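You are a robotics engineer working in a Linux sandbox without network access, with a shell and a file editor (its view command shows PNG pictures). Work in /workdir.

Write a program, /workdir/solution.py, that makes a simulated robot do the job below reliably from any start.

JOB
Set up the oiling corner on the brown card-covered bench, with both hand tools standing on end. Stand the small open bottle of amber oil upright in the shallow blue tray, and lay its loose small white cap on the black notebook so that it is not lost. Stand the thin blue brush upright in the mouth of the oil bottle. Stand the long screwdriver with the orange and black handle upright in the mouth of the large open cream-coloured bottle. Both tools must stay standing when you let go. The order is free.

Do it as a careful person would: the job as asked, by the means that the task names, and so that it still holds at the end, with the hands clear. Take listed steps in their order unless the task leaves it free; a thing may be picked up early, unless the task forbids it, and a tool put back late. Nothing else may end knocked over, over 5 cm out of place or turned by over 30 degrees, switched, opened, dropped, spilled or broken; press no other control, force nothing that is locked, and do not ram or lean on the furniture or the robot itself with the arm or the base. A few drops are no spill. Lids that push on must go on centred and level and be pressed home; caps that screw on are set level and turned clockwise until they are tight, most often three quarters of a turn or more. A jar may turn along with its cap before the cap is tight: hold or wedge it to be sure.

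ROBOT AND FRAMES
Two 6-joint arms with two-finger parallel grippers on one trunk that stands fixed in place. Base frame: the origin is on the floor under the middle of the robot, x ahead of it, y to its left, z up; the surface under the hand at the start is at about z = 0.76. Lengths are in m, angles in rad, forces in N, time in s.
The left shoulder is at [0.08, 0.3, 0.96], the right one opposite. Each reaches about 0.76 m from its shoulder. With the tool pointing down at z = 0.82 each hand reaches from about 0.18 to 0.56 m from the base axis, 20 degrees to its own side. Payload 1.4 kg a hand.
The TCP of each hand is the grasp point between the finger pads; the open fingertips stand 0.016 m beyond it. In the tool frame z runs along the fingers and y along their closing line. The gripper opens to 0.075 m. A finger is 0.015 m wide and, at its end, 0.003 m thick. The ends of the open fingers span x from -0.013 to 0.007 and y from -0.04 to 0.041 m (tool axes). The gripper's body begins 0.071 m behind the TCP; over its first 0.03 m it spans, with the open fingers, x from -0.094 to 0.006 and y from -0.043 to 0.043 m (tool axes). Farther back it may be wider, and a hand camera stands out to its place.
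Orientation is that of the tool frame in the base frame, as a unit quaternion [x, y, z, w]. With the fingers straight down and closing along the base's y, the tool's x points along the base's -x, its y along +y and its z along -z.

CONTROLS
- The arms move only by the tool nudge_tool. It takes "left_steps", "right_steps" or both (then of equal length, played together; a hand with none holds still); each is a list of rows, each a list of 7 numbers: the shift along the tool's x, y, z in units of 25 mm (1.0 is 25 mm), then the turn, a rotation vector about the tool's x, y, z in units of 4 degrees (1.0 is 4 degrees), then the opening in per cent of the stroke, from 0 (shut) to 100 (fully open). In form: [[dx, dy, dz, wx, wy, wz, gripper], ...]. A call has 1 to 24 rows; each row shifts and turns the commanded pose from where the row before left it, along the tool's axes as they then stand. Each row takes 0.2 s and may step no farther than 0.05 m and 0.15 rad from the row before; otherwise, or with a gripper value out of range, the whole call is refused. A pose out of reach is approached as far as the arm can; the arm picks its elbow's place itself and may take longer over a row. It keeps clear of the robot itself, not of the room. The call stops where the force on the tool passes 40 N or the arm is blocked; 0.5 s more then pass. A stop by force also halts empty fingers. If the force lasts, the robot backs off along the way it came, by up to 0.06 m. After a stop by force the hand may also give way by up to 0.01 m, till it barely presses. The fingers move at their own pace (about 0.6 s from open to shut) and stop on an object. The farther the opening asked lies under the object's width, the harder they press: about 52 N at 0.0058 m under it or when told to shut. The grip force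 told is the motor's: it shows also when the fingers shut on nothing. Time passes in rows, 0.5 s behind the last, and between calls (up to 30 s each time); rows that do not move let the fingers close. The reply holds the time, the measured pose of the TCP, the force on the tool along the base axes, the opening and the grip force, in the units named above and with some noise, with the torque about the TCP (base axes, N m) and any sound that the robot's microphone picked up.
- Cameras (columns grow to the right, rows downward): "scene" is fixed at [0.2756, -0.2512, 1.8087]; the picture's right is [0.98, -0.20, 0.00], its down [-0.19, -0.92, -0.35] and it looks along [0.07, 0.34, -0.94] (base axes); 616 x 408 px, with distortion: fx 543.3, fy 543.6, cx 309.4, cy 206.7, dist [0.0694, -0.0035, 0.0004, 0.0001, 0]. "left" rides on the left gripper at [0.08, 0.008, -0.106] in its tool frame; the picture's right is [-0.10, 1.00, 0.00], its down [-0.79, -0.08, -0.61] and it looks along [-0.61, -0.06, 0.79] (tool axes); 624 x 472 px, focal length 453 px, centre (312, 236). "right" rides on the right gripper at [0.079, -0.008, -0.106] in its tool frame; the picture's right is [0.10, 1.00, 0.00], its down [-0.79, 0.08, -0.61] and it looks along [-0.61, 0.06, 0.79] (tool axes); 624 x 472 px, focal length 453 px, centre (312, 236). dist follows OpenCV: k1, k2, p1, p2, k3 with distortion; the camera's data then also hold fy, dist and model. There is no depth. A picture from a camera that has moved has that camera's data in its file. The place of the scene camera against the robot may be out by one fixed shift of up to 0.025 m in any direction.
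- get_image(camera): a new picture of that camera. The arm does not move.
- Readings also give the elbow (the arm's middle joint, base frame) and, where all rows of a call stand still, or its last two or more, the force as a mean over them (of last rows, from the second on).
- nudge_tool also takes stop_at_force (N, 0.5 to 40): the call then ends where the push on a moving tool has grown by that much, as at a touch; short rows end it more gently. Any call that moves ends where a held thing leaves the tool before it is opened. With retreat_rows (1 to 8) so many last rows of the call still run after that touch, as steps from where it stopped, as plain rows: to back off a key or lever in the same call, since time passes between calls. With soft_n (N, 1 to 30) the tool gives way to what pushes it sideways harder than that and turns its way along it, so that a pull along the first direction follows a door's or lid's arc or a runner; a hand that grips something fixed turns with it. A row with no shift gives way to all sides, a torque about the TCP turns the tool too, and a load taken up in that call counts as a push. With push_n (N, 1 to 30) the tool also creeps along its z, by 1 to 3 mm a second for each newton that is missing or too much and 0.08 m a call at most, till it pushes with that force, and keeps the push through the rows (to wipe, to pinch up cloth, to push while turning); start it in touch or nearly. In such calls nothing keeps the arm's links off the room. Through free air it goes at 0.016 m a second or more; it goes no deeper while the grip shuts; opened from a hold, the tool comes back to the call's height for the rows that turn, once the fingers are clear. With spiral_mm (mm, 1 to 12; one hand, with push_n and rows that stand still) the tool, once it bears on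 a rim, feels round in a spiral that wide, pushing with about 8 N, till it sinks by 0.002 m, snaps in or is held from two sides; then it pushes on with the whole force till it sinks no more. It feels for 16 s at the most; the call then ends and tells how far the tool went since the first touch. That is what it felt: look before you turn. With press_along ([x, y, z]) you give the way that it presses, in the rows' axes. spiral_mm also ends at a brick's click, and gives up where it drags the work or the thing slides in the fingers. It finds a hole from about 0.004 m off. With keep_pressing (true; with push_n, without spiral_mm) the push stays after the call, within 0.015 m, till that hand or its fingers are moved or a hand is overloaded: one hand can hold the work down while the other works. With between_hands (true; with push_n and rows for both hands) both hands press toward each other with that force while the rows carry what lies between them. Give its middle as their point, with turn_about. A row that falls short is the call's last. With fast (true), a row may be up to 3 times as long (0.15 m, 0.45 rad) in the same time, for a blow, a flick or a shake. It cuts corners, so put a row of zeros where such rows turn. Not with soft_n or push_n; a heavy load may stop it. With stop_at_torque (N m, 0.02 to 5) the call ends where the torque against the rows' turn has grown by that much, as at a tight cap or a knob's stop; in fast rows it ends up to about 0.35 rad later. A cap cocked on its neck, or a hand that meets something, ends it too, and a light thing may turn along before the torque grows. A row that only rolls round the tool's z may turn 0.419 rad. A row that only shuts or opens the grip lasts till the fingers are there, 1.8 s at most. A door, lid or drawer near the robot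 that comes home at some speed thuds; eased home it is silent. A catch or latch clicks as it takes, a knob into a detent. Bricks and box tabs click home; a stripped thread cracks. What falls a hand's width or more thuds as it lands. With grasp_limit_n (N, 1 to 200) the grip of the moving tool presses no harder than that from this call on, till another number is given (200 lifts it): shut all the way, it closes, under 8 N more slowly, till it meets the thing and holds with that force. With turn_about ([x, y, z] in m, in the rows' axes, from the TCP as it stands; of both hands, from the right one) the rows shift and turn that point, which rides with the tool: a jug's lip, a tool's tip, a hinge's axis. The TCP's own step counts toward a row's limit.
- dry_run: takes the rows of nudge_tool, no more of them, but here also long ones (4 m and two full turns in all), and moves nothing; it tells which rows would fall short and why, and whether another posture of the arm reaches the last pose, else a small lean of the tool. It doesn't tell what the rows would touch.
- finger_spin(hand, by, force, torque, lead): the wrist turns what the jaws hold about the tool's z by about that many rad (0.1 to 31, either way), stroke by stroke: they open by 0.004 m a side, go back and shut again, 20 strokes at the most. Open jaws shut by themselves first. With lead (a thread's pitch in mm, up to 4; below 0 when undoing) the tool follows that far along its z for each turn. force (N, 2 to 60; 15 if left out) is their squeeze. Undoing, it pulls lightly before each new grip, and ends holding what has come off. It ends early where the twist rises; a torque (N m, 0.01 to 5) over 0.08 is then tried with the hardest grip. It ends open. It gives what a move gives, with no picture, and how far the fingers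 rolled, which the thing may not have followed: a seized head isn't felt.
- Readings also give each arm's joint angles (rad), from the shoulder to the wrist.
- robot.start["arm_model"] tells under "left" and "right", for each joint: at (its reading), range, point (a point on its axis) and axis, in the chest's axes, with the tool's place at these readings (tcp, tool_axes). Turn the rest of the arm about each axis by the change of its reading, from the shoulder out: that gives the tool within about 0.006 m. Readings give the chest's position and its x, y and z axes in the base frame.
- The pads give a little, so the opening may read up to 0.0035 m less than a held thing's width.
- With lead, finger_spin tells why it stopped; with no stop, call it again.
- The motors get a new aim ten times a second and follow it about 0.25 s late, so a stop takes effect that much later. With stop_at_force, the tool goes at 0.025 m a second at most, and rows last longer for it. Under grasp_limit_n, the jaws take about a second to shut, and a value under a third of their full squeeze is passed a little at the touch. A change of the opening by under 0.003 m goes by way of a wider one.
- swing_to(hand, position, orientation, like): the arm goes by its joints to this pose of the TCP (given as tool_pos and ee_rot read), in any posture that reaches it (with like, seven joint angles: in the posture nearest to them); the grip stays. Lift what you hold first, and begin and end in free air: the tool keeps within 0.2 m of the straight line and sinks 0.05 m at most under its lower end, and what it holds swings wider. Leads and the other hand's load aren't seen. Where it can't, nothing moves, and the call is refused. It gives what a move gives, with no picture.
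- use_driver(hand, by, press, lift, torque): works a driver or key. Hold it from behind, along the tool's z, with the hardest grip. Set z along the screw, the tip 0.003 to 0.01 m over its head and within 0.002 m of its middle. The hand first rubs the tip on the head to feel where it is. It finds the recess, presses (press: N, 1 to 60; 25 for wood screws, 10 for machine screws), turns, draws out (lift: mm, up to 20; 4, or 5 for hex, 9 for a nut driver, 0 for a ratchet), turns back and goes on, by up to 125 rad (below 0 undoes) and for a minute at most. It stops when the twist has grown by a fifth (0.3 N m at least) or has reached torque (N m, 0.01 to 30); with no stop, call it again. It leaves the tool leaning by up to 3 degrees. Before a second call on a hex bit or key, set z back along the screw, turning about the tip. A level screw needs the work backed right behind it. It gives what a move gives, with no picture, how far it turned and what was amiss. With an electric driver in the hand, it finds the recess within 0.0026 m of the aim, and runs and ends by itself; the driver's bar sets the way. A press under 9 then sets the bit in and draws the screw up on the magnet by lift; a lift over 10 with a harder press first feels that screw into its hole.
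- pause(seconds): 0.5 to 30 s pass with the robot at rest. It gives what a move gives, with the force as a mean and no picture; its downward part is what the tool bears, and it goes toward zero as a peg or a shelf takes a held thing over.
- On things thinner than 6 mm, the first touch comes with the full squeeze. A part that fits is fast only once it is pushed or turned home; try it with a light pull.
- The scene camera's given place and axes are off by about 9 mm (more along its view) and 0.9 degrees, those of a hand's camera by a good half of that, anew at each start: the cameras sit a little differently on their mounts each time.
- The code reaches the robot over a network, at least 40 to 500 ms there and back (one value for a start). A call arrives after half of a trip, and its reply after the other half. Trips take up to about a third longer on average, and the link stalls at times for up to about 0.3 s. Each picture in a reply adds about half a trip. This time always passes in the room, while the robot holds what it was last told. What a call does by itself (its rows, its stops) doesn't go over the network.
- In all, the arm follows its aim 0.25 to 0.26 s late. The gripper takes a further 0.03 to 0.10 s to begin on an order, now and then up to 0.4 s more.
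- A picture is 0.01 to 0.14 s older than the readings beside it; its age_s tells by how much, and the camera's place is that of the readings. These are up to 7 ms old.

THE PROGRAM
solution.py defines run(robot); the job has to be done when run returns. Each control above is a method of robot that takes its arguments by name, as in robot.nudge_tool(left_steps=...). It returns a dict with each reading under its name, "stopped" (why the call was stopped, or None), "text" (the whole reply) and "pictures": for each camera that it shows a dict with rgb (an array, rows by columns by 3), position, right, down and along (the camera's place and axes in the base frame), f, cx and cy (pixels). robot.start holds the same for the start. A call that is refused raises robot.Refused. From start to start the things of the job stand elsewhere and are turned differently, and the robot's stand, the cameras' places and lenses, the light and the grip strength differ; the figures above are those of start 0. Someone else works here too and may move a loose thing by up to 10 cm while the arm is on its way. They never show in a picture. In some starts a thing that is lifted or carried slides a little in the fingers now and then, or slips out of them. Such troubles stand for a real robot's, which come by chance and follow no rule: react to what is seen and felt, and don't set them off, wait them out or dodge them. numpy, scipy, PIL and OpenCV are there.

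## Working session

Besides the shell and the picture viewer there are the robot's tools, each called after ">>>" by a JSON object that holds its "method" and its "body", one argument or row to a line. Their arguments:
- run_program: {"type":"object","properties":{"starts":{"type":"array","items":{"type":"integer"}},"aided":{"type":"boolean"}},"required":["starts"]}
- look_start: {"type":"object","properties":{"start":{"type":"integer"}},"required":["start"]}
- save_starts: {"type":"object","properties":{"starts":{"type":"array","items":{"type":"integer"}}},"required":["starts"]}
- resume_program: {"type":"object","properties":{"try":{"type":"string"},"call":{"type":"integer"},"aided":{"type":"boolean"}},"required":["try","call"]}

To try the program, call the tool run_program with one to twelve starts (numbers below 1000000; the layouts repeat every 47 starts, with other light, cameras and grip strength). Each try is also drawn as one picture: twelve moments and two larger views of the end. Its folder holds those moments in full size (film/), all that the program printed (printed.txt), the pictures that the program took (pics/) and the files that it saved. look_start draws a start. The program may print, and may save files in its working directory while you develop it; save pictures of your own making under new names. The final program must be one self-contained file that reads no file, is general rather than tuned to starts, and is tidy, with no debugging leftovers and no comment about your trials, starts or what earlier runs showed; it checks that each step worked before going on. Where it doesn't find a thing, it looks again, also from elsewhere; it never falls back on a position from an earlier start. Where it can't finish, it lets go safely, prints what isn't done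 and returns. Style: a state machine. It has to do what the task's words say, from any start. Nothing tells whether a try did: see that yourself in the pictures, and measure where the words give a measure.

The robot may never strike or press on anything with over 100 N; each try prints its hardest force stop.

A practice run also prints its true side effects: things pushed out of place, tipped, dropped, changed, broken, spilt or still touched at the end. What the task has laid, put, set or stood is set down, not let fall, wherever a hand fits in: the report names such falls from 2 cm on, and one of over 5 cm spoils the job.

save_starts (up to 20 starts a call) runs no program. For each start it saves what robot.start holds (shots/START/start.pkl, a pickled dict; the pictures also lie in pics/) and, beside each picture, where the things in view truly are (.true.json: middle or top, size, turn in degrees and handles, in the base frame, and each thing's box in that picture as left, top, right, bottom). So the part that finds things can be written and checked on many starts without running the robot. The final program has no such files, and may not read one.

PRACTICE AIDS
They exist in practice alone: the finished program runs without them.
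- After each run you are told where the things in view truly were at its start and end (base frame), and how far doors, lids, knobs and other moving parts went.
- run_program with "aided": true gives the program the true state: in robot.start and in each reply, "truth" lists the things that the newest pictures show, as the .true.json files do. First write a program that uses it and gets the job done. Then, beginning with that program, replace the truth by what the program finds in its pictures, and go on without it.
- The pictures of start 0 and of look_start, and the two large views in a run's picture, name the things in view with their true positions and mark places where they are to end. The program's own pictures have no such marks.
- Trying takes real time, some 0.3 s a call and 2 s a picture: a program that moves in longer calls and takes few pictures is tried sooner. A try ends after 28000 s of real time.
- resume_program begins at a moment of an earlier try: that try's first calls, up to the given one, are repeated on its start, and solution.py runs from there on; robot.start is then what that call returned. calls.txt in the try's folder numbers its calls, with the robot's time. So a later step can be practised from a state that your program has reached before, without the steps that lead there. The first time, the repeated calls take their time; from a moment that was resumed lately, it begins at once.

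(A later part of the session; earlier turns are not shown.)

```bash
cd /workdir; ls runs | tail -20; wc -l src/*.py solution.py
```

```text
013_start21
013_start3
013_start33
013_start36
013_start8
014_start0
015_start1
015_start12
015_start3
015_start9
016_start1
016_start12
016_start3
016_start9
017_start11
017_start14
017_start17
017_start23
017_start3
017_start9
   140 src/a_geometry.py
   119 src/b_shapes.py
   180 src/c_vision.py
   371 src/d_world.py
   281 src/e_planning.py
    90 src/f_motion.py
   351 src/g_job.py
  1581 solution.py
  3113 total
```

```bash
cd /workdir; cat src/g_job.py
```

```text
# ------------------------------------------------------------------ the job

STEPS = {"cap": "laying the white cap on the notebook", "oil": "standing the oil bottle in the tray",
         "brush": "standing the brush in the oil bottle", "screwdriver": "standing the screwdriver in the cream bottle"}
FROM_ABOVE, FROM_ASIDE = np.radians([40, 80]), np.radians([22, 55])
UPRIGHT = np.radians(23)
MOST_FAILURES, MOST_ROUNDS = 6, 45


def parked(hand):
    return backward(hand, Pose([0.24, 0.52 * SIDE[hand], 1.04], spin(2, 0.9 * SIDE[hand]) @ spin(1, 2.75)))


class Job:
    """The state machine. Each state is a method that returns the next one, and raises Trouble if its step failed."""

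    def __init__(self, robot):
        self.robot, self.world = robot, World(robot.start)
        self.arms = Arms(robot, self.world)
        self.done, self.in_sight, self.failures = set(), set(), collections.Counter()
        self.name = self.move = self.bench = self.glue_home = self.way_out = None
        self.rounds, self.rechecked, self.views = 0, False, []

    def run(self):
        state = self.clear_the_view
        while state:
            try:
                state = state()
            except Trouble as trouble:
                print(f"{state.__name__}: {trouble}")
                self.failures[self.name] += 1
                self.rounds += 1
                state = self.recover if self.rounds < MOST_ROUNDS + 8 else None
        for name, step in STEPS.items():
            if name not in self.done:
                print("Not done:", step)

    # ---- looking and going

    def look(self, camera, missing=()):
        return self.world.observe(camera, self.robot.get_image(camera=camera)["pictures"][camera], missing)

    def look_over(self):
        self.in_sight = self.look("scene", [name for name in KINDS if name not in self.world.kinds])

    def points_of(self, name):
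        """Points that should be in a picture of a thing."""
        kind = self.world.kinds[name]
        ends = np.array([kind.points.min(0), kind.points.max(0)]) - kind.middle
        return self.world[name].to_world(kind.middle + ends * ([1, 0, 0] if name in TOOLS else [0.5, 0, 1]))

    def look_at(self, hands, points, elevations, names, reserved=NO_BALLS, missing=()):
        """Take a picture of some points from a viewpoint unlike those in self.views; returns the things seen."""
        options = [view for hand in hands
                   for view in Planner(self.world, hand, reserved).viewpoints(points, elevations, self.views, names)]
        for _, hand, q, way in sorted(options, key=lambda view: -view[0]):
            route = Planner(self.world, hand).free_route(q, hand_balls(STROKE))
            if route is not None:
                self.arms.grip(hand, STROKE)
                self.arms.travel(hand, route)
                self.views.append((q, way))
                return self.look(hand, missing)
        return set()

    def inspect(self, name):
        """Whether a hand's camera finds a thing about where it is expected; a standing tool is measured twice."""
        self.views, standing, sightings = [], self.world.free(name), 0
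        for _ in range(4):
            names = [name, GOALS[name].support] if standing else [name]
            sightings += name in self.look_at(SIDE, self.points_of(name), FROM_ASIDE if standing else FROM_ABOVE, names)
            if sightings > standing:
                break
        return sightings > 0

    def search_for(self, name):
        """Look for a thing all over the bench, and for a tool also in its bottle."""
        self.world.forget(name)
        self.park()
        if name in self.look("scene", [name]):
            return True
        if name in TOOLS and GOALS[name].support in self.world.kinds:
            self.world.stand(name, GOALS[name].placed(self.world)[0])
            if self.inspect(name):
                return True
            self.world.forget(name)
        for x, y in ((0.35, -0.1), (0.52, -0.2), (0.35, 0.15), (0.5, 0.0), (0.62, -0.25), (0.32, -0.28)):
            self.views = []
            if name in self.look_at(SIDE, np.array([[x, y, BENCH + 0.05]]), FROM_ABOVE, [], missing=[name]):
                return True
        return False

    def park(self, hands=SIDE):
        """Bring empty hands out of the way, one after the other."""
        for hand in list(hands) * 2:
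            if norm(self.world.q[hand] - parked(hand)) > 0.1:
                route = Planner(self.world, hand).free_route(parked(hand), self.world.tool_balls(hand))
                if route is not None:
                    self.arms.travel(hand, route)
        if any(norm(self.world.q[hand] - parked(hand)) > 0.1 for hand in hands):
            raise Trouble("no clear way to the side")

    def lean(self, name):
        return np.arccos(np.clip(-self.world[name].r[2, 0], -1, 1))

    def in_place(self, name):
        world, support = self.world, GOALS[name].support
        if name not in world.kinds or support not in world.kinds:
            return False
        if name not in TOOLS:
            return world.inside(support, world[name].p[None], 0.02)[0]
        point, height = (BRUSH_END + 0.015, OIL_MOUTH) if name == "brush" else (0.0, GLUE_MOUTH)
        off = world[support].to_local(world[name].to_world(np.array([[point, 0, 0]])))[0] - UP * height
        return norm(off[:2]) < 0.013 and abs(off[2]) < 0.012 and self.lean(name) < UPRIGHT

    def check_hold(self):
        move = self.move
        if not -0.0075 < self.world.width[move.hand] - move.hold.width < 0.005:
            raise Trouble(f"the fingers don't hold the {KINDS[move.name].label}")

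    def end_pose(self, height):
        """The TCP's pose with the held thing at some height over its end."""
        move = self.move
        return move.goal.placed(self.world)[move.end].shifted(UP * height) @ self.world.held[move.hand][1].inverse()

    def watch(self):
        """Measure the held thing against its goal with the other hand's camera, from two sides."""
        world, move = self.world, self.move
        end = move.goal.placed(world)[move.end]
        points = np.vstack([self.points_of(move.name).mean(0), self.points_of(move.name)[1], end.p])
        if move.name in TOOLS and move.goal.on_end:
            points[2, 2] = self.points_of(move.goal.support)[1, 2]
            points[1, 2] = max(points[1:, 2])
        sweep = [world.arm_balls(move.hand, world.joints_for(move.hand, tcp), hand_balls(move.hold.opening)) for tcp in (
            self.end_pose(0.0), self.end_pose(0.05), self.end_pose(0.0).shifted(-APPROACH * self.end_pose(0.0).r[:, 2]))]
        reserved, names = np.vstack([np.column_stack(balls) for balls in sweep]), [move.name, move.goal.support]
        self.views = self.views[-1:]
        sightings = [self.look("scene")] + [self.look(other(move.hand)) for _ in self.views]
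        needed = 2 if move.goal.on_end else int(move.goal.support == "tray")
        for _ in range(4):
            goal_seen = move.goal.support is None or any(move.goal.support in seen for seen in sightings)
            if goal_seen and sum(move.name in seen for seen in sightings[1:]) >= needed:
                break
            sightings.append(self.look_at([other(move.hand)], points, FROM_ASIDE, names, reserved))
        self.check_hold()
        for name in names[not move.goal.on_end:]:
            if name and not any(name in seen for seen in sightings):
                raise Trouble(f"the {KINDS[name].label} is not to be seen at the goal")

    # ---- states

    def clear_the_view(self):
        for hand in SIDE:
            self.world.view(hand, self.robot.start["pictures"][hand])
            raised = self.world.q[hand] - [0, 0.38, 0, 0, 0, 0]
            self.arms.travel(hand, np.linspace(self.world.q[hand], raised, 10))
            self.arms.travel(hand, np.linspace(raised, parked(hand), 30))
        return self.survey

    def survey(self):
        """Find the things, then look at them with both hands, which shows the errors of the arms and cameras."""
        for _ in range(2):
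            self.look_over()
        for name in JOB_THINGS:
            if name not in self.world.kinds:
                self.search_for(name)
        known = [name for name in JOB_THINGS if name in self.world.kinds]
        for hand in SIDE:
            self.park()
            self.views = []
            for name in ("tray", "glue", "brush", "oil", "screwdriver"):
                if name in known:
                    self.look_at([hand], self.points_of(name), FROM_ABOVE, [name])
        corners = [self.world[name].to_world(KINDS[name].points)[:, :2] for name in known]
        self.bench = cv2.convexHull(np.vstack(corners + [[[0.4, 0.0]]]).astype(np.float32))
        return self.choose

    def choose(self):
        """Pick the next step. Steps that keep failing wait for the others; at the end all are checked once more."""
        self.move, self.rounds = None, self.rounds + 1
        self.park()
        self.look_over()
        self.done = {name for name in self.done if self.in_place(name)}
        if len(self.done) == len(STEPS) and not self.rechecked:
            self.done, self.rechecked = {"screwdriver"}, True
        left = [name for name in STEPS if name not in self.done and self.failures[name] < MOST_FAILURES]
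        if not left or self.rounds > MOST_ROUNDS:
            return None
        self.name = "oil" if "oil" in left and "cap" not in left else min(left, key=lambda name: self.failures[name] // 3)
        return self.find

    def find(self):
        """Make sure of where the thing and its goal are, and see whether it is there already."""
        for name in (GOALS[self.name].support, self.name):
            seen = name in self.in_sight and not self.world.free(name)
            if not (seen or name in self.world.kinds and self.inspect(name) or self.search_for(name)):
                raise Trouble(f"the {KINDS[name].label} is nowhere to be seen")
        if self.in_place(self.name):
            self.done.add(self.name)
            return self.choose
        return self.plan

    def plan(self):
        world = self.world
        self.park()
        if "glue" in world.kinds and (self.glue_home is None or norm(world["glue"].p - self.glue_home.p) > 0.048):
            self.glue_home = world["glue"]
        self.move = best_move(world, self.name, GOALS[self.name])
        merit = self.move.merit if self.move else -np.inf
        if merit < EASY and self.failures["preparing " + self.name] < 3:
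            first = preparing_move(world, self.name, merit + 0.25, self.bench, self.glue_home)
            self.failures["preparing " + self.name] += first is not None
            self.move = first or self.move
        if not self.move:
            raise Trouble(f"there is no room for {STEPS[self.name]}")
        return self.reach

    def reach(self):
        """Bring the open fingers round the thing, looking on the way whether it is still there."""
        world, arms, move = self.world, self.arms, self.move
        planner = Planner(world, move.hand)
        route, planned = planner.route_to_take(move), planner.grip_pose(move)
        if route is None:
            raise Trouble("no clear way to the " + KINDS[move.name].label)
        arms.grip(move.hand, move.hold.opening)
        arms.travel(move.hand, route)
        if move.name not in self.look("scene") | self.look(move.hand):
            raise Trouble(f"the {KINDS[move.name].label} is not where it was")
        for share in (1.0, 0.4):
            tcp = planner.grip_pose(move)
            if norm(planned.step_to(tcp) * [1, 1, 1, 0.1, 0.1, 0.1]) > 0.015 or planner.ease(
                    tcp[None], move.away, move.hold.opening, planner.obstacles())[0] < -0.15:
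                raise Trouble(f"things have moved about the {KINDS[move.name].label}")
            arms.settle(move.hand, tcp.shifted(move.away * share), 0.003)
            self.way_out = move.hand, tcp.shifted(move.away)
            if share < 1:
                self.look(move.hand)
        tcp = planner.grip_pose(move)
        arms.settle(move.hand, tcp.shifted(move.away * 0.15), 0.0017)
        press = 0.0015 if move.name == "brush" and not world.free("brush") else 0.0
        if arms.settle(move.hand, tcp.shifted(-UP * press), 0.002 + press, 2) > 0.008:
            raise Trouble("something is in the fingers' way")
        return self.grasp

    def grasp(self):
        world, arms, move = self.world, self.arms, self.move
        planner = Planner(world, move.hand)
        planned, lift = planner.grip_pose(move), planner.lift(move.name)
        arms.grip(move.hand, 0, move.hold.squeeze)
        self.check_hold()
        grip = (planned.inverse() @ world[move.name]).shifted(world.tcp(move.hand).to_local(planned.p[None])[0] * [1, 0, 1])
        world.take(move.hand, move.name, grip)
        self.way_out = move.hand, world.tcp(move.hand).shifted(lift)
        arms.settle(*self.way_out, 0.004, 2)
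        self.way_out = None
        self.check_hold()
        self.look(move.hand)
        return self.carry

    def carry(self):
        """Bring the held thing over the pose of its goal that suits the grip best."""
        world, move = self.world, self.move
        planner, grip = Planner(world, move.hand), world.held[move.hand][1]
        merits = planner.merits(move.name, move.hold, grip, move.goal, world.tcp(move.hand))
        for end in np.argsort(-merits)[[0, 1, 3, 6, 10, 15]] if len(merits) > 15 else np.argsort(-merits):
            self.move = move._replace(end=end)
            route = planner.carrying_route(self.move, grip, world[move.name]) if merits[end] > -np.inf else None
            if route is not None:
                self.arms.travel(move.hand, route)
                self.check_hold()
                self.look(move.hand)
                self.views = []
                return self.align
        raise Trouble(f"no clear way for the {KINDS[move.name].label}")

    def align(self):
        """Correct the held thing's pose over its goal until what is seen agrees with it."""
        world, move = self.world, self.move
        planner = Planner(world, move.hand)
        for _ in range(3):
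            before = move.goal.placed(world)[move.end]
            self.watch()
            moved = norm(move.goal.placed(world)[move.end].p - before.p) > 0.012
            if moved or planner.ease_of_placing(move.name, move.hold, self.end_pose(0.0)[None], move.goal)[0] < -0.1:
                self.rounds += 1
                if self.rounds > MOST_ROUNDS:
                    break
                self.park([other(move.hand)])
                return self.carry
            miss = self.arms.miss(move.hand, self.end_pose(move.goal.drop))
            self.arms.settle(move.hand, self.end_pose(move.goal.drop), 0.0015)
            if miss < 0.01 or not move.goal.on_end:
                return self.lower
        raise Trouble(f"the {KINDS[move.name].label} does not come to rest over its goal")

    def lower(self):
        """Lower in short stretches. The screwdriver's collar is centred by sight just above the rim."""
        arms, move = self.arms, self.move
        self.way_out = move.hand, self.world.tcp(move.hand)
        for height in np.linspace(move.goal.drop, 0.009, 2 + int(move.goal.drop / 0.025))[1:]:
            if arms.settle(move.hand, self.end_pose(height), 0.002, 3) > 0.008:
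                raise Trouble(f"the {KINDS[move.name].label} has met something")
        if move.name == "screwdriver" and move.goal.on_end:
            self.watch()
            arms.settle(move.hand, self.end_pose(0.005), 0.0008, 8)
        arms.settle(move.hand, self.end_pose(0.0), 0.0015, 1 if move.goal.on_end else 2)
        self.check_hold()
        return self.let_go

    def let_go(self):
        world, move = self.world, self.move
        tcp, pose = world.tcp(move.hand), move.goal.placed(world)[move.end]
        self.way_out = move.hand, tcp.shifted(Planner(world, move.hand).way_back(move.name, move.hold, tcp[None], move.goal)[1][0])
        self.arms.grip(move.hand, move.hold.opening)
        del world.held[move.hand]
        if move.goal.on_end:
            world.stand(move.name, pose.shifted(-UP * BRUSH_DROP * (move.name == "brush")))
        else:
            world.place(move.name, pose, 0.3)
        self.arms.glide(*self.way_out)
        self.way_out = None
        self.failures["put " + move.name] += 1
        if self.failures["put " + move.name] > 1:
            self.failures[self.name] += 1
        return self.choose

    def recover(self):
        """Back out of where the hand is. A thing that is still held goes on to its goal once more, or is put aside."""
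        world, move = self.world, self.move
        way_out, self.way_out = self.way_out, None
        holding = move is not None and move.hand in world.held
        if holding and world.width[move.hand] < move.hold.width / 2:
            del world.held[move.hand]
            world.forget(move.name)
            holding = False
        if move and not holding:
            self.arms.grip(move.hand, move.hold.opening)
        if way_out:
            self.arms.glide(*way_out)
        if not holding:
            return self.choose if self.bench is not None else self.survey
        self.park([other(move.hand)])
        self.look("scene")
        if move.goal.support is None or self.failures[self.name] % 2 == 0:
            poses = spare_places(world, move.name, self.bench)
            self.move = move._replace(goal=Goal(None, poses, 0.035, 3 * norm(poses.p - world[move.name].p)))
        return self.carry


def run(robot):
    Job(robot).run()
```

```bash
cd /workdir; cat src/a_geometry.py src/b_shapes.py src/c_vision.py
```

```text
import collections
import copy

import cv2
import numpy as np
from scipy.spatial.transform import Rotation

UP = np.array([0.0, 0.0, 1.0])
BENCH = 0.761


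# ---------------------------------------------------------------- geometry

def spin(axis, angle):
    """Rotation matrices about a coordinate axis."""
    angle = np.asarray(angle, float)
    i, j = (axis + 1) % 3, (axis + 2) % 3
    m = np.zeros(angle.shape + (3, 3))
    m[..., axis, axis] = 1
    m[..., i, i] = m[..., j, j] = np.cos(angle)
    m[..., j, i] = np.sin(angle)
    m[..., i, j] = -np.sin(angle)
    return m


def norm(v):
    return np.sqrt(np.sum(np.square(v), axis=-1))


def unit(v):
    return v / np.maximum(norm(v), 1e-12)[..., None]


class Pose:
    """A position and a rotation matrix, or arrays of them."""

    def __init__(self, p=(0.0, 0.0, 0.0), r=np.eye(3)):
        self.p, self.r = np.asarray(p, float), np.asarray(r, float)

    def __matmul__(self, other):
        return Pose(self.p + (self.r @ other.p[..., None])[..., 0], self.r @ other.r)

    def __getitem__(self, index):
        return Pose(self.p[index], self.r[index])

    def inverse(self):
        back = np.swapaxes(self.r, -1, -2)
        return Pose(-(back @ self.p[..., None])[..., 0], back)

    def to_world(self, points):
        return points @ np.swapaxes(self.r, -1, -2) + self.p[..., None, :]

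    def to_local(self, points):
        return (points - self.p[..., None, :]) @ self.r

    def shifted(self, shift):
        return Pose(self.p + shift, self.r)

    def moved(self, step):
        """Shifted by step[:3] and turned about its origin by step[3:], in base axes."""
        return Pose(self.p + step[:3], Rotation.from_rotvec(step[3:]).as_matrix() @ self.r)

    def step_to(self, other):
        return np.r_[other.p - self.p, Rotation.from_matrix(other.r @ self.r.T).as_rotvec()]


# -------------------------------------------------------------- kinematics

SIDE = {"left": 1.0, "right": -1.0}
UPPER_ARM, FOREARM, FOREARM_BEND, WRIST, HAND, CRANK = 0.264, 0.2523, 0.2402, 0.0735, 0.1667, 0.044
JOINT_LOW = np.array([-1.6, -0.5, FOREARM_BEND + 0.25, -1.535, -1.42, -2.059])
JOINT_HIGH = np.array([1.6, 2.059, 3.054, 1.535, 1.42, 2.059])
STROKE = 0.075


def arm_foot(hand):
    return np.array([0.06, 0.3 * SIDE[hand], 0.96])


def forward(hand, q):
    """The TCP's pose and the arm's shoulder, elbow and wrist frames at joint angles q."""
    yaw = spin(2, q[..., 0])
    shoulder = arm_foot(hand) + 0.02 * yaw[..., 0]
    elbow = shoulder + UPPER_ARM * (yaw @ spin(1, q[..., 1]))[..., 2]
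    wrist = elbow + FOREARM * (yaw @ spin(1, q[..., 1] + q[..., 2] - FOREARM_BEND))[..., 2]
    pitch = yaw @ spin(1, q[..., 1:4].sum(-1))
    r = pitch @ spin(0, q[..., 4]) @ spin(2, q[..., 5])
    tcp = wrist + WRIST * pitch[..., 2] + HAND * r[..., 2] + CRANK * r[..., 0]
    return Pose(tcp, r), shoulder, elbow, Pose(wrist, pitch)


def backward(hand, tcp):
    """Joint angles for TCP poses; those out of reach come out beyond the joint limits."""
    d = tcp.p - HAND * tcp.r[..., 2] - CRANK * tcp.r[..., 0] - arm_foot(hand)
    yaw = np.arctan2(d[..., 1], d[..., 0])
    m = spin(2, -yaw) @ tcp.r
    pitch = np.arctan2(m[..., 0, 2], m[..., 2, 2]) % (2 * np.pi)
    out = np.hypot(d[..., 0], d[..., 1]) - 0.02 - WRIST * np.sin(pitch)
    high = d[..., 2] - WRIST * np.cos(pitch)
    cosine = (out ** 2 + high ** 2 - UPPER_ARM ** 2 - FOREARM ** 2) / (2 * UPPER_ARM * FOREARM)
    bend = np.arccos(np.clip(cosine, -1, 1))
    lean = np.arctan2(out, high) - np.arctan2(FOREARM * np.sin(bend), UPPER_ARM + FOREARM * np.cos(bend))
    return np.stack([yaw, lean, bend + FOREARM_BEND, pitch - lean - bend - FOREARM_BEND,
                     np.arcsin(np.clip(-m[..., 1, 2], -1, 1)), np.arctan2(m[..., 1, 0], m[..., 1, 1])], -1)


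def joint_room(q):
    """About how far the joints are from their limits, and from bringing the wrist over the arm's foot."""
    out = (0.02 + UPPER_ARM * np.sin(q[..., 1]) + FOREARM * np.sin(q[..., 1] + q[..., 2] - FOREARM_BEND)
           + WRIST * np.sin(q[..., 1:4].sum(-1)))
    return np.minimum(np.minimum(q - JOINT_LOW, JOINT_HIGH - q).min(-1), 4 * (out - 0.13))


# Balls that cover a finger (x, z, radius, how far the middle lies outside the gap) and the gripper's body.
FINGER_BALLS = np.array([[0.002, 0.010, 0.004, 0.001], [0.002, -0.003, 0.005, 0.002], [-0.011, -0.001, 0.004, 0.002],
                         [0.000, -0.018, 0.007, 0.003], [-0.022, -0.014, 0.005, 0.003], [-0.002, -0.034, 0.009, 0.006],
                         [-0.036, -0.028, 0.007, 0.005], [-0.007, -0.054, 0.014, 0.011], [-0.032, -0.052, 0.014, 0.010],
                         [-0.056, -0.050, 0.012, 0.010], [-0.083, -0.066, 0.014, 0.012]])
BODY_BALLS = np.array([[x, y, -0.084, 0.017] for x in (-0.008, -0.044, -0.08) for y in (-0.028, 0, 0.028)]
                      + [[-0.044, 0, z, 0.033] for z in (-0.115, -0.145, -0.175)]
                      + [[x, 0, -0.121, 0.008] for x in (0.0, 0.02, 0.04, 0.06)] + [[0.088, 0, -0.121, 0.016]])
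TIP_BALLS, ALL_FINGER_BALLS = 6, 2 * len(FINGER_BALLS)
NO_BALLS = np.zeros((0, 4))


def hand_balls(width):
    """Rows of x, y, z, radius in the tool frame; the first TIP_BALLS are the finger ends."""
    fingers = [[x, side * (width / 2 + out), z, radius] for x, z, radius, out in FINGER_BALLS for side in (-1, 1)]
    return np.vstack([fingers, BODY_BALLS])


def arm_balls(hand, q, tool_balls):
    """Middles and radii of the balls that cover the tool and the arm."""
    tcp, shoulder, elbow, wrist = forward(hand, q)
    joint = wrist.to_world(np.array([[-0.065, 0, WRIST], [-0.04, 0, WRIST / 2], [0, 0, 0]]))
    links = [elbow + (wrist.p - elbow) * t for t in (0, 0.25, 0.5, 0.75)]
    links += [shoulder + (elbow - shoulder) * t for t in (0.4, 0.7)]
    middles = np.concatenate([tcp.to_world(tool_balls[:, :3]), joint, np.stack(links, -2)], -2)
    return middles, np.r_[tool_balls[:, 3], 0.04, 0.04, 0.045, 0.055, 0.05, 0.045, 0.04, 0.045, 0.045]


# ------------------------------------------------------------------ things

def rounded(length, width, corner, z):
    """Points round a level rectangle with rounded corners."""
    angle = (np.arange(4)[:, None] + np.linspace(0, 1, 9)).ravel() * np.pi / 2
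    middles = np.repeat([[1, 1], [-1, 1], [-1, -1], [1, -1]], 9, 0) * [length / 2 - corner, width / 2 - corner]
    return np.c_[middles + corner * np.c_[np.cos(angle), np.sin(angle)], np.full(36, z)]


def discs(*rings):
    """Points round an upright body, given as (z, diameter) pairs."""
    return np.vstack([rounded(diameter, diameter, diameter / 2, z) for z, diameter in rings])


def rod(*rings):
    """Points round a body along x, given as (x, diameter) pairs."""
    return discs(*rings)[:, [2, 0, 1]]


def slab(*sections):
    """Corners of a body, given as (z, x from, x to, y from, y to) sections."""
    return np.array([[x, y, z] for z, x0, x1, y0, y1 in sections for x in (x0, x1) for y in (y0, y1)])


class Kind:
    """How a thing looks and how much room it takes, in its own frame.

    outlines: (points, tone, samples, grain). The points' convex hull shows as a patch of that tone, with details
        as fine as grain. Tone "all ..." has no edge there, "other" is any edge, "line" a thin bright line.
    sure: the score from which a match counts.    rough: how far the outlines may be from the real ones.
    period: the turn after which it looks the same, 0 if it is round.
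    hollow: how far from the origin the first outline's tone may lie.
    blocks: (length, width, corner, top) of upright prisms.    balls: rows of x, y, z, radius.
    rest: the origin's height above what it lies on.    front: outlines count only above this z.
    """

    def __init__(self, label, outlines, sure, rough=0.0004, period=0.0, hollow=0.0, blocks=(), balls=NO_BALLS,
                 rest=0.0, front=-1.0):
        self.label, self.outlines, self.sure, self.rough = label, outlines, sure, rough
        self.period, self.hollow, self.rest, self.front = period, hollow, rest, front
        self.blocks, self.balls = blocks, np.array(balls)
        self.points = np.vstack([outline[0] for outline in outlines])
        self.middle = (self.points.min(0) + self.points.max(0)) / 2
        self.radius = norm(self.points[:, :2]).max()
        self.grain = min(outline[3] for outline in outlines)


TRAY_FLOOR, NOTEBOOK_TOP, OIL_MOUTH, GLUE_MOUTH = 0.004, 0.013, 0.097, 0.171
BRUSH_END, BRUSH_TIP, DRIVER_TIP = -0.043, 0.068, 0.103

KINDS = {
    "tray": Kind("blue tray", [
        (np.vstack([rounded(0.11, 0.075, 0.0088, z) for z in (0.0145, 0.013)] + [rounded(0.104, 0.068, 0.004, 0)]),
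         "slate", 60, 0.004)],
        0.6, period=np.pi, hollow=0.03, blocks=[(0.11, 0.075, 0.008, 0.016)]),
    "basket": Kind("basket", [(rounded(0.36, 0.28, 0.045, 0.104), "red", 48, 0.009)],
                   0.45, 0.004, np.pi, 0.14, [(0.36, 0.28, 0.04, 0.107)]),
    "notebook": Kind("notebook", [
        (np.vstack([rounded(0.153, 0.21, 0.002, z) for z in (0, 0.013)]), "black", 56, 0.007),
        (rounded(0.115, 0.17, 0.002, 0.013), "all black", 16, 0.007)],
        0.6, 0.0015, np.pi, 0.02, [(0.155, 0.21, 0.002, NOTEBOOK_TOP)]),
    "glue": Kind("cream bottle", [
        (rounded(0.031, 0.024, 0.009, GLUE_MOUTH), "darker", 32, 0.002),
        (np.vstack([rounded(0.088, 0.07, 0.02, z) for z in (0.006, 0.128)] + [discs((0.152, 0.036))]),
         "other", 40, 0.003),
        (rounded(0.07, 0.055, 0.02, 0.138), "all cream", 20, 0.003)],
        0.65, period=np.pi,
        blocks=[(0.088, 0.07, 0.02, 0.138), (0.062, 0.054, 0.025, 0.148), (0.039, 0.039, 0.0195, GLUE_MOUTH)],
        balls=[[x, 0, z, 0.041] for x in (-0.009, 0.009) for z in (0.036, 0.07, 0.105)] + [[0, 0, 0.15, 0.022]]),
    "oil": Kind("oil bottle", [
        (discs((0.05, 0.038)), "all amber", 20, 0.002),
        (discs((0.083, 0.025)), "line", 32, 0.002),
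        (discs((0, 0.046), (0.004, 0.052), (0.062, 0.052), (0.082, 0.028)), "amber", 36, 0.003)],
        0.4, hollow=0.015, blocks=[(0.052, 0.052, 0.026, 0.07), (0.028, 0.028, 0.014, OIL_MOUTH)],
        balls=[[0, 0, 0.024, 0.029], [0, 0, 0.05, 0.029], [0, 0, 0.082, 0.016]]),
    "cap": Kind("white cap", [
        (discs((0.014, 0.027), (0.012, 0.028), (0, 0.028)), "white", 28, 0.0025),
        (discs((0.014, 0.027)), "white", 18, 0.0025),
        (discs((0.014, 0.014)), "all white", 10, 0.0025)],
        0.58, blocks=[(0.028, 0.028, 0.014, 0.014)], balls=[[0, 0, 0.007, 0.014]]),
    "screwdriver": Kind("screwdriver", [
        (rod((-0.016, 0.014), (-0.006, 0.014)), "all orange", 12, 0.003),
        (rod((-0.097, 0.016), (-0.093, 0.018)), "all orange", 8, 0.003),
        (rod((-0.075, 0.016), (-0.035, 0.014)), "all black", 12, 0.003),
        (rod((-0.1015, 0.014), (-0.099, 0.023), (-0.094, 0.029), (-0.085, 0.0325), (-0.06, 0.0325), (-0.008, 0.0255),
             (-0.003, 0.023), (0, 0.017)), "handle", 60, 0.003),
        (rod((0.004, 0.0055), (DRIVER_TIP, 0.0055)), "other", 32, 0.0025)],
        0.58, 0.001, period=2 * np.pi, hollow=0.014, rest=0.015,
        balls=[[x, 0, 0, 0.017] for x in np.linspace(-0.086, -0.012, 6)]
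        + [[x, 0, 0, 0.005] for x in np.linspace(0.012, 0.098, 8)]),
    "brush": Kind("blue brush", [
        (rod((BRUSH_END, 0.009), (0.043, 0.009)), "blue", 64, 0.0025),
        (rod((0.047, 0.006), (BRUSH_TIP, 0.005)), "other", 16, 0.002),
        (rod((0.049, 0.001), (0.062, 0.001)), "all grey", 8, 0.002)],
        0.55, period=2 * np.pi, rest=0.0045, balls=[[x, 0, 0, 0.0055] for x in np.linspace(-0.039, 0.064, 10)]),
    "tape": Kind("tape roll", [
        (discs((0.044, 0.086)), "cream", 24, 0.004), (discs((0.044, 0.056)), "darker", 24, 0.004),
        (discs((0.044, 0.072)), "all cream", 12, 0.004)],
        0.55, 0.001, hollow=0.036, blocks=[(0.086, 0.086, 0.043, 0.044)]),
    "shoe": Kind("shoe", [
        (rounded(0.235, 0.1, 0.05, 0.025), "black", 48, 0.01),
        (rounded(0.18, 0.05, 0.025, 0.04), "all black", 16, 0.01)],
        0.55, 0.008, np.pi, 0.02, [(0.24, 0.105, 0.05, 0.07)]),
}
BRUSH_END_ONLY = Kind("blue brush", [(rod((BRUSH_END, 0.009), (BRUSH_END + 0.03, 0.009)), "blue", 32, 0.0025)],
                      0.5, 0.0008, balls=KINDS["brush"].balls)
FINGER_END = [(0.016, -0.004, 0.0072, 0.0, 0.0028), (-0.012, -0.0296, 0.0072, 0.0007, 0.0079)]
FINGERS = Kind("open fingers", [((slab(*FINGER_END) + [0, STROKE / 2, 0]) * [1, side, 1], "darker", 60, 0.001)
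                                for side in (-1, 1)], 0.8, 0.0002, front=-0.006)


def gripper_hulls(width):
    """Convex bodies, in the tool frame, that hide part of the hand's own picture."""
    finger = slab((0.018, -0.006, 0.009, -0.001, 0.004), (-0.012, -0.033, 0.009, -0.001, 0.01),
                  (-0.065, -0.09, 0.009, 0.002, 0.03))
    return [(finger + [0, width / 2, 0]) * [1, side, 1] for side in (-1, 1)] + [
        slab((-0.066, -0.09, 0.009, -0.05, 0.05), (-0.08, -0.09, 0.009, -0.05, 0.05))]


# ------------------------------------------------------------------ vision

def ramp(value, low, high):
    """0 at low, 1 at high."""
    return np.clip((value - low) / (high - low), 0, 1)


def sample(image, pixels):
    """The image's values at pixels of any shape."""
    flat = np.clip(pixels, -9, 9999).astype(np.float32).reshape(-1, 2)
    rows = np.concatenate([flat, np.zeros((-len(flat) % 512 or 512, 2), np.float32)]).reshape(-1, 512, 2)
    values = cv2.remap(image, rows, None, cv2.INTER_LINEAR, borderMode=cv2.BORDER_REPLICATE)
    return values.reshape((-1,) + image.shape[2:])[:len(flat)].reshape(pixels.shape[:-1] + image.shape[2:])


def camera_of(picture):
    u, _, v = np.linalg.svd(np.stack([picture["right"], picture["down"], picture["along"]], 1))
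    return Pose(picture["position"], u @ v)


class View:
    """One picture, freed of distortion, with maps of how far each pixel has each tone."""

    def __init__(self, picture, camera):
        self.camera, self.focal = camera, picture["f"]
        self.lens = np.array([[picture["f"], 0, picture["cx"] - 0.5],
                              [0, picture.get("fy", picture["f"]), picture["cy"] - 0.5], [0, 0, 1]])
        image = np.asarray(picture["rgb"], np.float32)
        inside = np.ones(image.shape[:2], np.float32)
        if "dist" in picture:
            image, inside = (cv2.undistort(i, self.lens, np.array(picture["dist"], float)) for i in (image, inside))
        self.open = cv2.erode((inside > 0.99).astype(np.float32), np.ones((5, 5)), borderValue=0)
        self.image = cv2.GaussianBlur(image, (0, 0), 0.7)
        self.log = np.log(self.image + 10)
        light = self.log.mean(2)
        self.tones = {"brighter": light / 0.3, "darker": -light / 0.3}
        self.hidden, self.least_shown = lambda points: np.zeros(len(points), bool), 0.45

    def project(self, points):
        local = self.camera.to_local(points) @ self.lens.T
        return local[..., :2] / np.maximum(local[..., 2:], 1e-3)

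    def pixel_size(self, point):
        return max(self.camera.to_local(point[None])[0, 2], 0.03) / self.focal

    def cover(self, points):
        """Leave out what lies behind a convex body."""
        ahead = points[self.camera.to_local(points)[:, 2] > 0.01]
        if len(ahead) > 2:
            cv2.fillConvexPoly(self.open, cv2.convexHull(self.project(ahead).round().astype(np.int32)), 0)

    def judge_tones(self, earlier):
        """Make the tone maps, judged against the bench card's colour, and return that colour."""
        x, y = np.meshgrid(np.arange(0.2, 0.7, 0.005), np.arange(-0.35, 0.3, 0.005))
        pixels = self.project(np.c_[x.ravel(), y.ravel(), np.full(x.size, BENCH)])
        colours = sample(self.log, pixels)[sample(self.open, pixels) > 0.5]
        warm = colours[(np.abs(np.diff(colours) + 0.23) < 0.2).all(1) & (colours[:, 1] > np.log(55))]
        card = np.log([180.0, 153.0, 128.0]) if earlier is None else earlier
        if len(warm) > 150:
            colour = np.median(warm, 0)
            card = colour if earlier is None else (colour + card + (colour - card).mean()) / 2
        red, green, blue = np.moveaxis(self.log - card.astype(np.float32), -1, 0)
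        light, a, b = (red + green + blue) / 3, green - red, blue - green
        self.tones.update(
            slate=ramp(a + b, 0.2, 0.5) * ramp(light, -0.9, -0.6) * ramp(a + b, 1.5, 1.2),
            blue=ramp(a + b, 0.3, 0.8) * ramp(light, -1.6, -1.2),
            black=ramp(light, -0.2, -0.5) * ramp(a, -0.15, 0),
            white=np.maximum(ramp(a + b, 0.12, 0.24) * ramp(light, -0.25, 0), ramp(light, 0.2, 0.4)),
            grey=ramp(a + b, 0.02, 0.17) * ramp(a + b, 0.5, 0.35),
            cream=ramp(a, 0.03, 0.09) * ramp(light, -0.5, -0.25) * ramp(b, 0.14, 0.07),
            amber=ramp(b, -0.06, -0.2) * ramp(a, -0.2, -0.1) * ramp(light, 0.25, 0.05),
            orange=ramp(a, -0.06, -0.18) * ramp(b, -0.03, -0.1) * ramp(a, -0.8, -0.6),
            red=ramp(a, -0.4, -0.8))
        self.tones["handle"] = np.minimum(self.tones["orange"] + ramp(light, -0.4, -0.8) * ramp(a + b, 0.0, 0.14), 1)
        return card

    def contrast(self, tone, inner, outer):
        """About 1 where an outline of this tone passes between the inner and the outer pixel."""
        if tone.startswith("all "):
            return sample(self.tones[tone[4:]], (inner + outer) / 2)
        if tone == "other":
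            return norm(sample(self.log, inner) - sample(self.log, outer)) / 0.4
        if tone == "line":
            sides = [sample(self.tones["brighter"], p + (p - other) / 4) for p, other in ((inner, outer), (outer, inner))]
            return 1.5 * (sample(self.tones["brighter"], (inner + outer) / 2) - 0.7 * np.maximum(*sides)
                          - 0.3 * np.minimum(*sides))
        return sample(self.tones[tone], inner) - sample(self.tones[tone], outer)

    def contours(self, kind, pose, share=1.0):
        """For each outline: tone, grain, unhidden points along it in the thing's frame, their normals in the picture."""
        for points, tone, count, grain in kind.outlines:
            placed = pose.to_world(points)
            pixels, depth = self.project(placed), np.maximum(self.camera.to_local(placed)[:, 2], 1e-3)
            first = cv2.convexHull(pixels.astype(np.float32), returnPoints=False)[:, 0]
            second = np.roll(first, -1)
            sides = pixels[second] - pixels[first]
            ends = np.r_[0, np.cumsum(norm(sides) + 1e-9)]
            places = (np.arange(int(count * share)) + 0.5) / int(count * share) * ends[-1]
            k = np.searchsorted(ends, places) - 1
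            first, second, t = first[k], second[k], (places - ends[k]) / np.diff(ends)[k]
            t = (t * depth[first] / (t * depth[first] + (1 - t) * depth[second]))[:, None]
            edge = points[first] * (1 - t) + points[second] * t
            keep = (edge[:, 2] > kind.front) & ~self.hidden(pose.to_world(edge))
            yield tone, max(grain, 1.4 * self.pixel_size(pose.p)), edge[keep], unit(sides[k, ::-1] * [1, -1])[keep]

    def scores(self, kind, pose, shifts, share=1.0):
        """How well a thing matches at each shift of a pose (about 0 to 1), and how much of it is in sight."""
        moves = (shifts @ self.camera.r @ self.lens.T).astype(np.float32)[:, None]
        total = seen = 0
        for tone, grain, edge, normals in self.contours(kind, pose, share):
            local, across = self.camera.to_local(pose.to_world(edge)), np.c_[normals, np.zeros(len(edge))] * grain
            inner, outer = (((local + side * across) @ self.lens.T).astype(np.float32) + moves for side in (-1, 1))
            inner, outer = (p[..., :2] / np.maximum(p[..., 2:], 1e-3) for p in (inner, outer))
            shown = sample(self.open, outer) * sample(self.open, inner)
            total = total + (np.clip(self.contrast(tone, inner, outer), -0.5, 1) * shown).sum(1)
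            seen = seen + shown.sum(1)
        whole = share * sum(outline[2] for outline in kind.outlines)
        return total / np.maximum(seen, self.least_shown * whole), seen / whole

    def shown(self, kind, pose):
        return self.scores(kind, pose, np.zeros((1, 3)))[1][0]

    def evidence(self, kind, pose):
        """The score of a pose if what is out of sight counts half."""
        score, shown = self.scores(kind, pose, np.zeros((1, 3)))
        return (score * shown + (1 - shown) / 2)[0]

    def search(self, kind, pose, reach, swing, axes=np.eye(3), allowed=None):
        """The best match within reach along the first two axes and within swing about the third: score, pose."""
        size = self.pixel_size(pose.p)
        step = max(kind.grain, 1.4 * size)
        a, b = np.meshgrid(*(np.arange(-(r // step), r // step + 1) * step for r in np.broadcast_to(reach, 2)))
        shifts = np.c_[a.ravel(), b.ravel()] @ axes[:, :2].T
        if allowed is not None:
            shifts = shifts[allowed(pose.p + shifts)]
        if len(shifts) > 4000:
            points, tone = kind.outlines[0][:2]
            window = np.ones((2 * min(int((kind.hollow + step) / size), 100) + 1,) * 2)
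            near = cv2.dilate(self.tones[tone.replace("all ", "")] * self.open, window)
            near = sample(near, self.project(pose.to_world(points.mean(0)[None] * UP) + shifts))
            shifts = shifts[near > 0.4] if tone.replace("all ", "") not in ("darker", "brighter") else shifts
        turn = 2 * step / kind.radius
        turns = min(swing, kind.period / 2 + turn / 2 * (kind.period > 0)) // turn
        rough = []
        for angle in np.arange(-turns, turns + 1) * turn if len(shifts) else []:
            turned = pose.moved(np.r_[0, 0, 0, axes[:, 2] * angle])
            scores = self.scores(kind, turned, shifts, 0.4 if len(shifts) > 300 else 1.0)[0]
            rough += [(scores[k], turned.shifted(shifts[k])) for k in np.argsort(-scores)[:3]]
        close = np.array([[i, j, 0] for i in range(-2, 3) for j in range(-2, 3)]) @ axes.T * step / 2
        best = (0.0, pose)
        for _, match in sorted(rough, key=lambda item: -item[0])[:8]:
            scores = self.scores(kind, match, close)[0]
            best = max(best, (float(scores.max()), match.shifted(close[scores.argmax()])), key=lambda item: item[0])
        return best

    def edges(self, kind, pose, reach):
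        """Points of the outlines, their normals, and the pixels where they are seen, within reach grains."""
        found = []
        for tone, grain, edge, normals in self.contours(kind, pose):
            if tone.startswith("all ") or not len(edge):
                continue
            wide = grain / self.pixel_size(pose.p)
            far = max(reach * wide, 2.0)
            steps, normal = np.arange(-far - 0.5, far + 0.75, 0.5), normals[:, None]
            pixels = self.project(pose.to_world(edge))[:, None] + steps[:, None] * normal
            wide = wide if tone == "line" else min(wide, 3.0)
            fits = self.contrast(tone, pixels - wide * normal, pixels + wide * normal)
            sharp = fits if tone == "line" else norm(sample(self.image, pixels + 0.75 * normal)
                                                     - sample(self.image, pixels - 0.75 * normal))
            sharp = cv2.GaussianBlur(sharp.astype(np.float32), (0, 1), wide * 0.6 if tone == "line" else 0.5)
            peak = (sharp[:, 1:-1] >= sharp[:, :-2]) & (sharp[:, 1:-1] > sharp[:, 2:]) & (fits[:, 1:-1] > 0.2)
            strength = peak * (sharp * np.minimum(fits, 0.7) * np.exp(-0.5 * (steps / far) ** 2))[:, 1:-1]
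            i, k = np.arange(len(edge)), strength.argmax(1) + 1
            before, at, after = sharp[i, k - 1], sharp[i, k], sharp[i, k + 1]
            fine = 0.25 * (before - after) / np.minimum(before - 2 * at + after, -1e-9)
            keep = (strength.max(1) > 0) & (sample(self.open, pixels[i, k]) > 0.99)
            found.append((edge[keep], normals[keep], (pixels[i, k] + fine[:, None] * normals)[keep]))
        return [np.concatenate(part) for part in zip(*found)] if found else [np.zeros((0, n)) for n in (3, 2, 2)]
```

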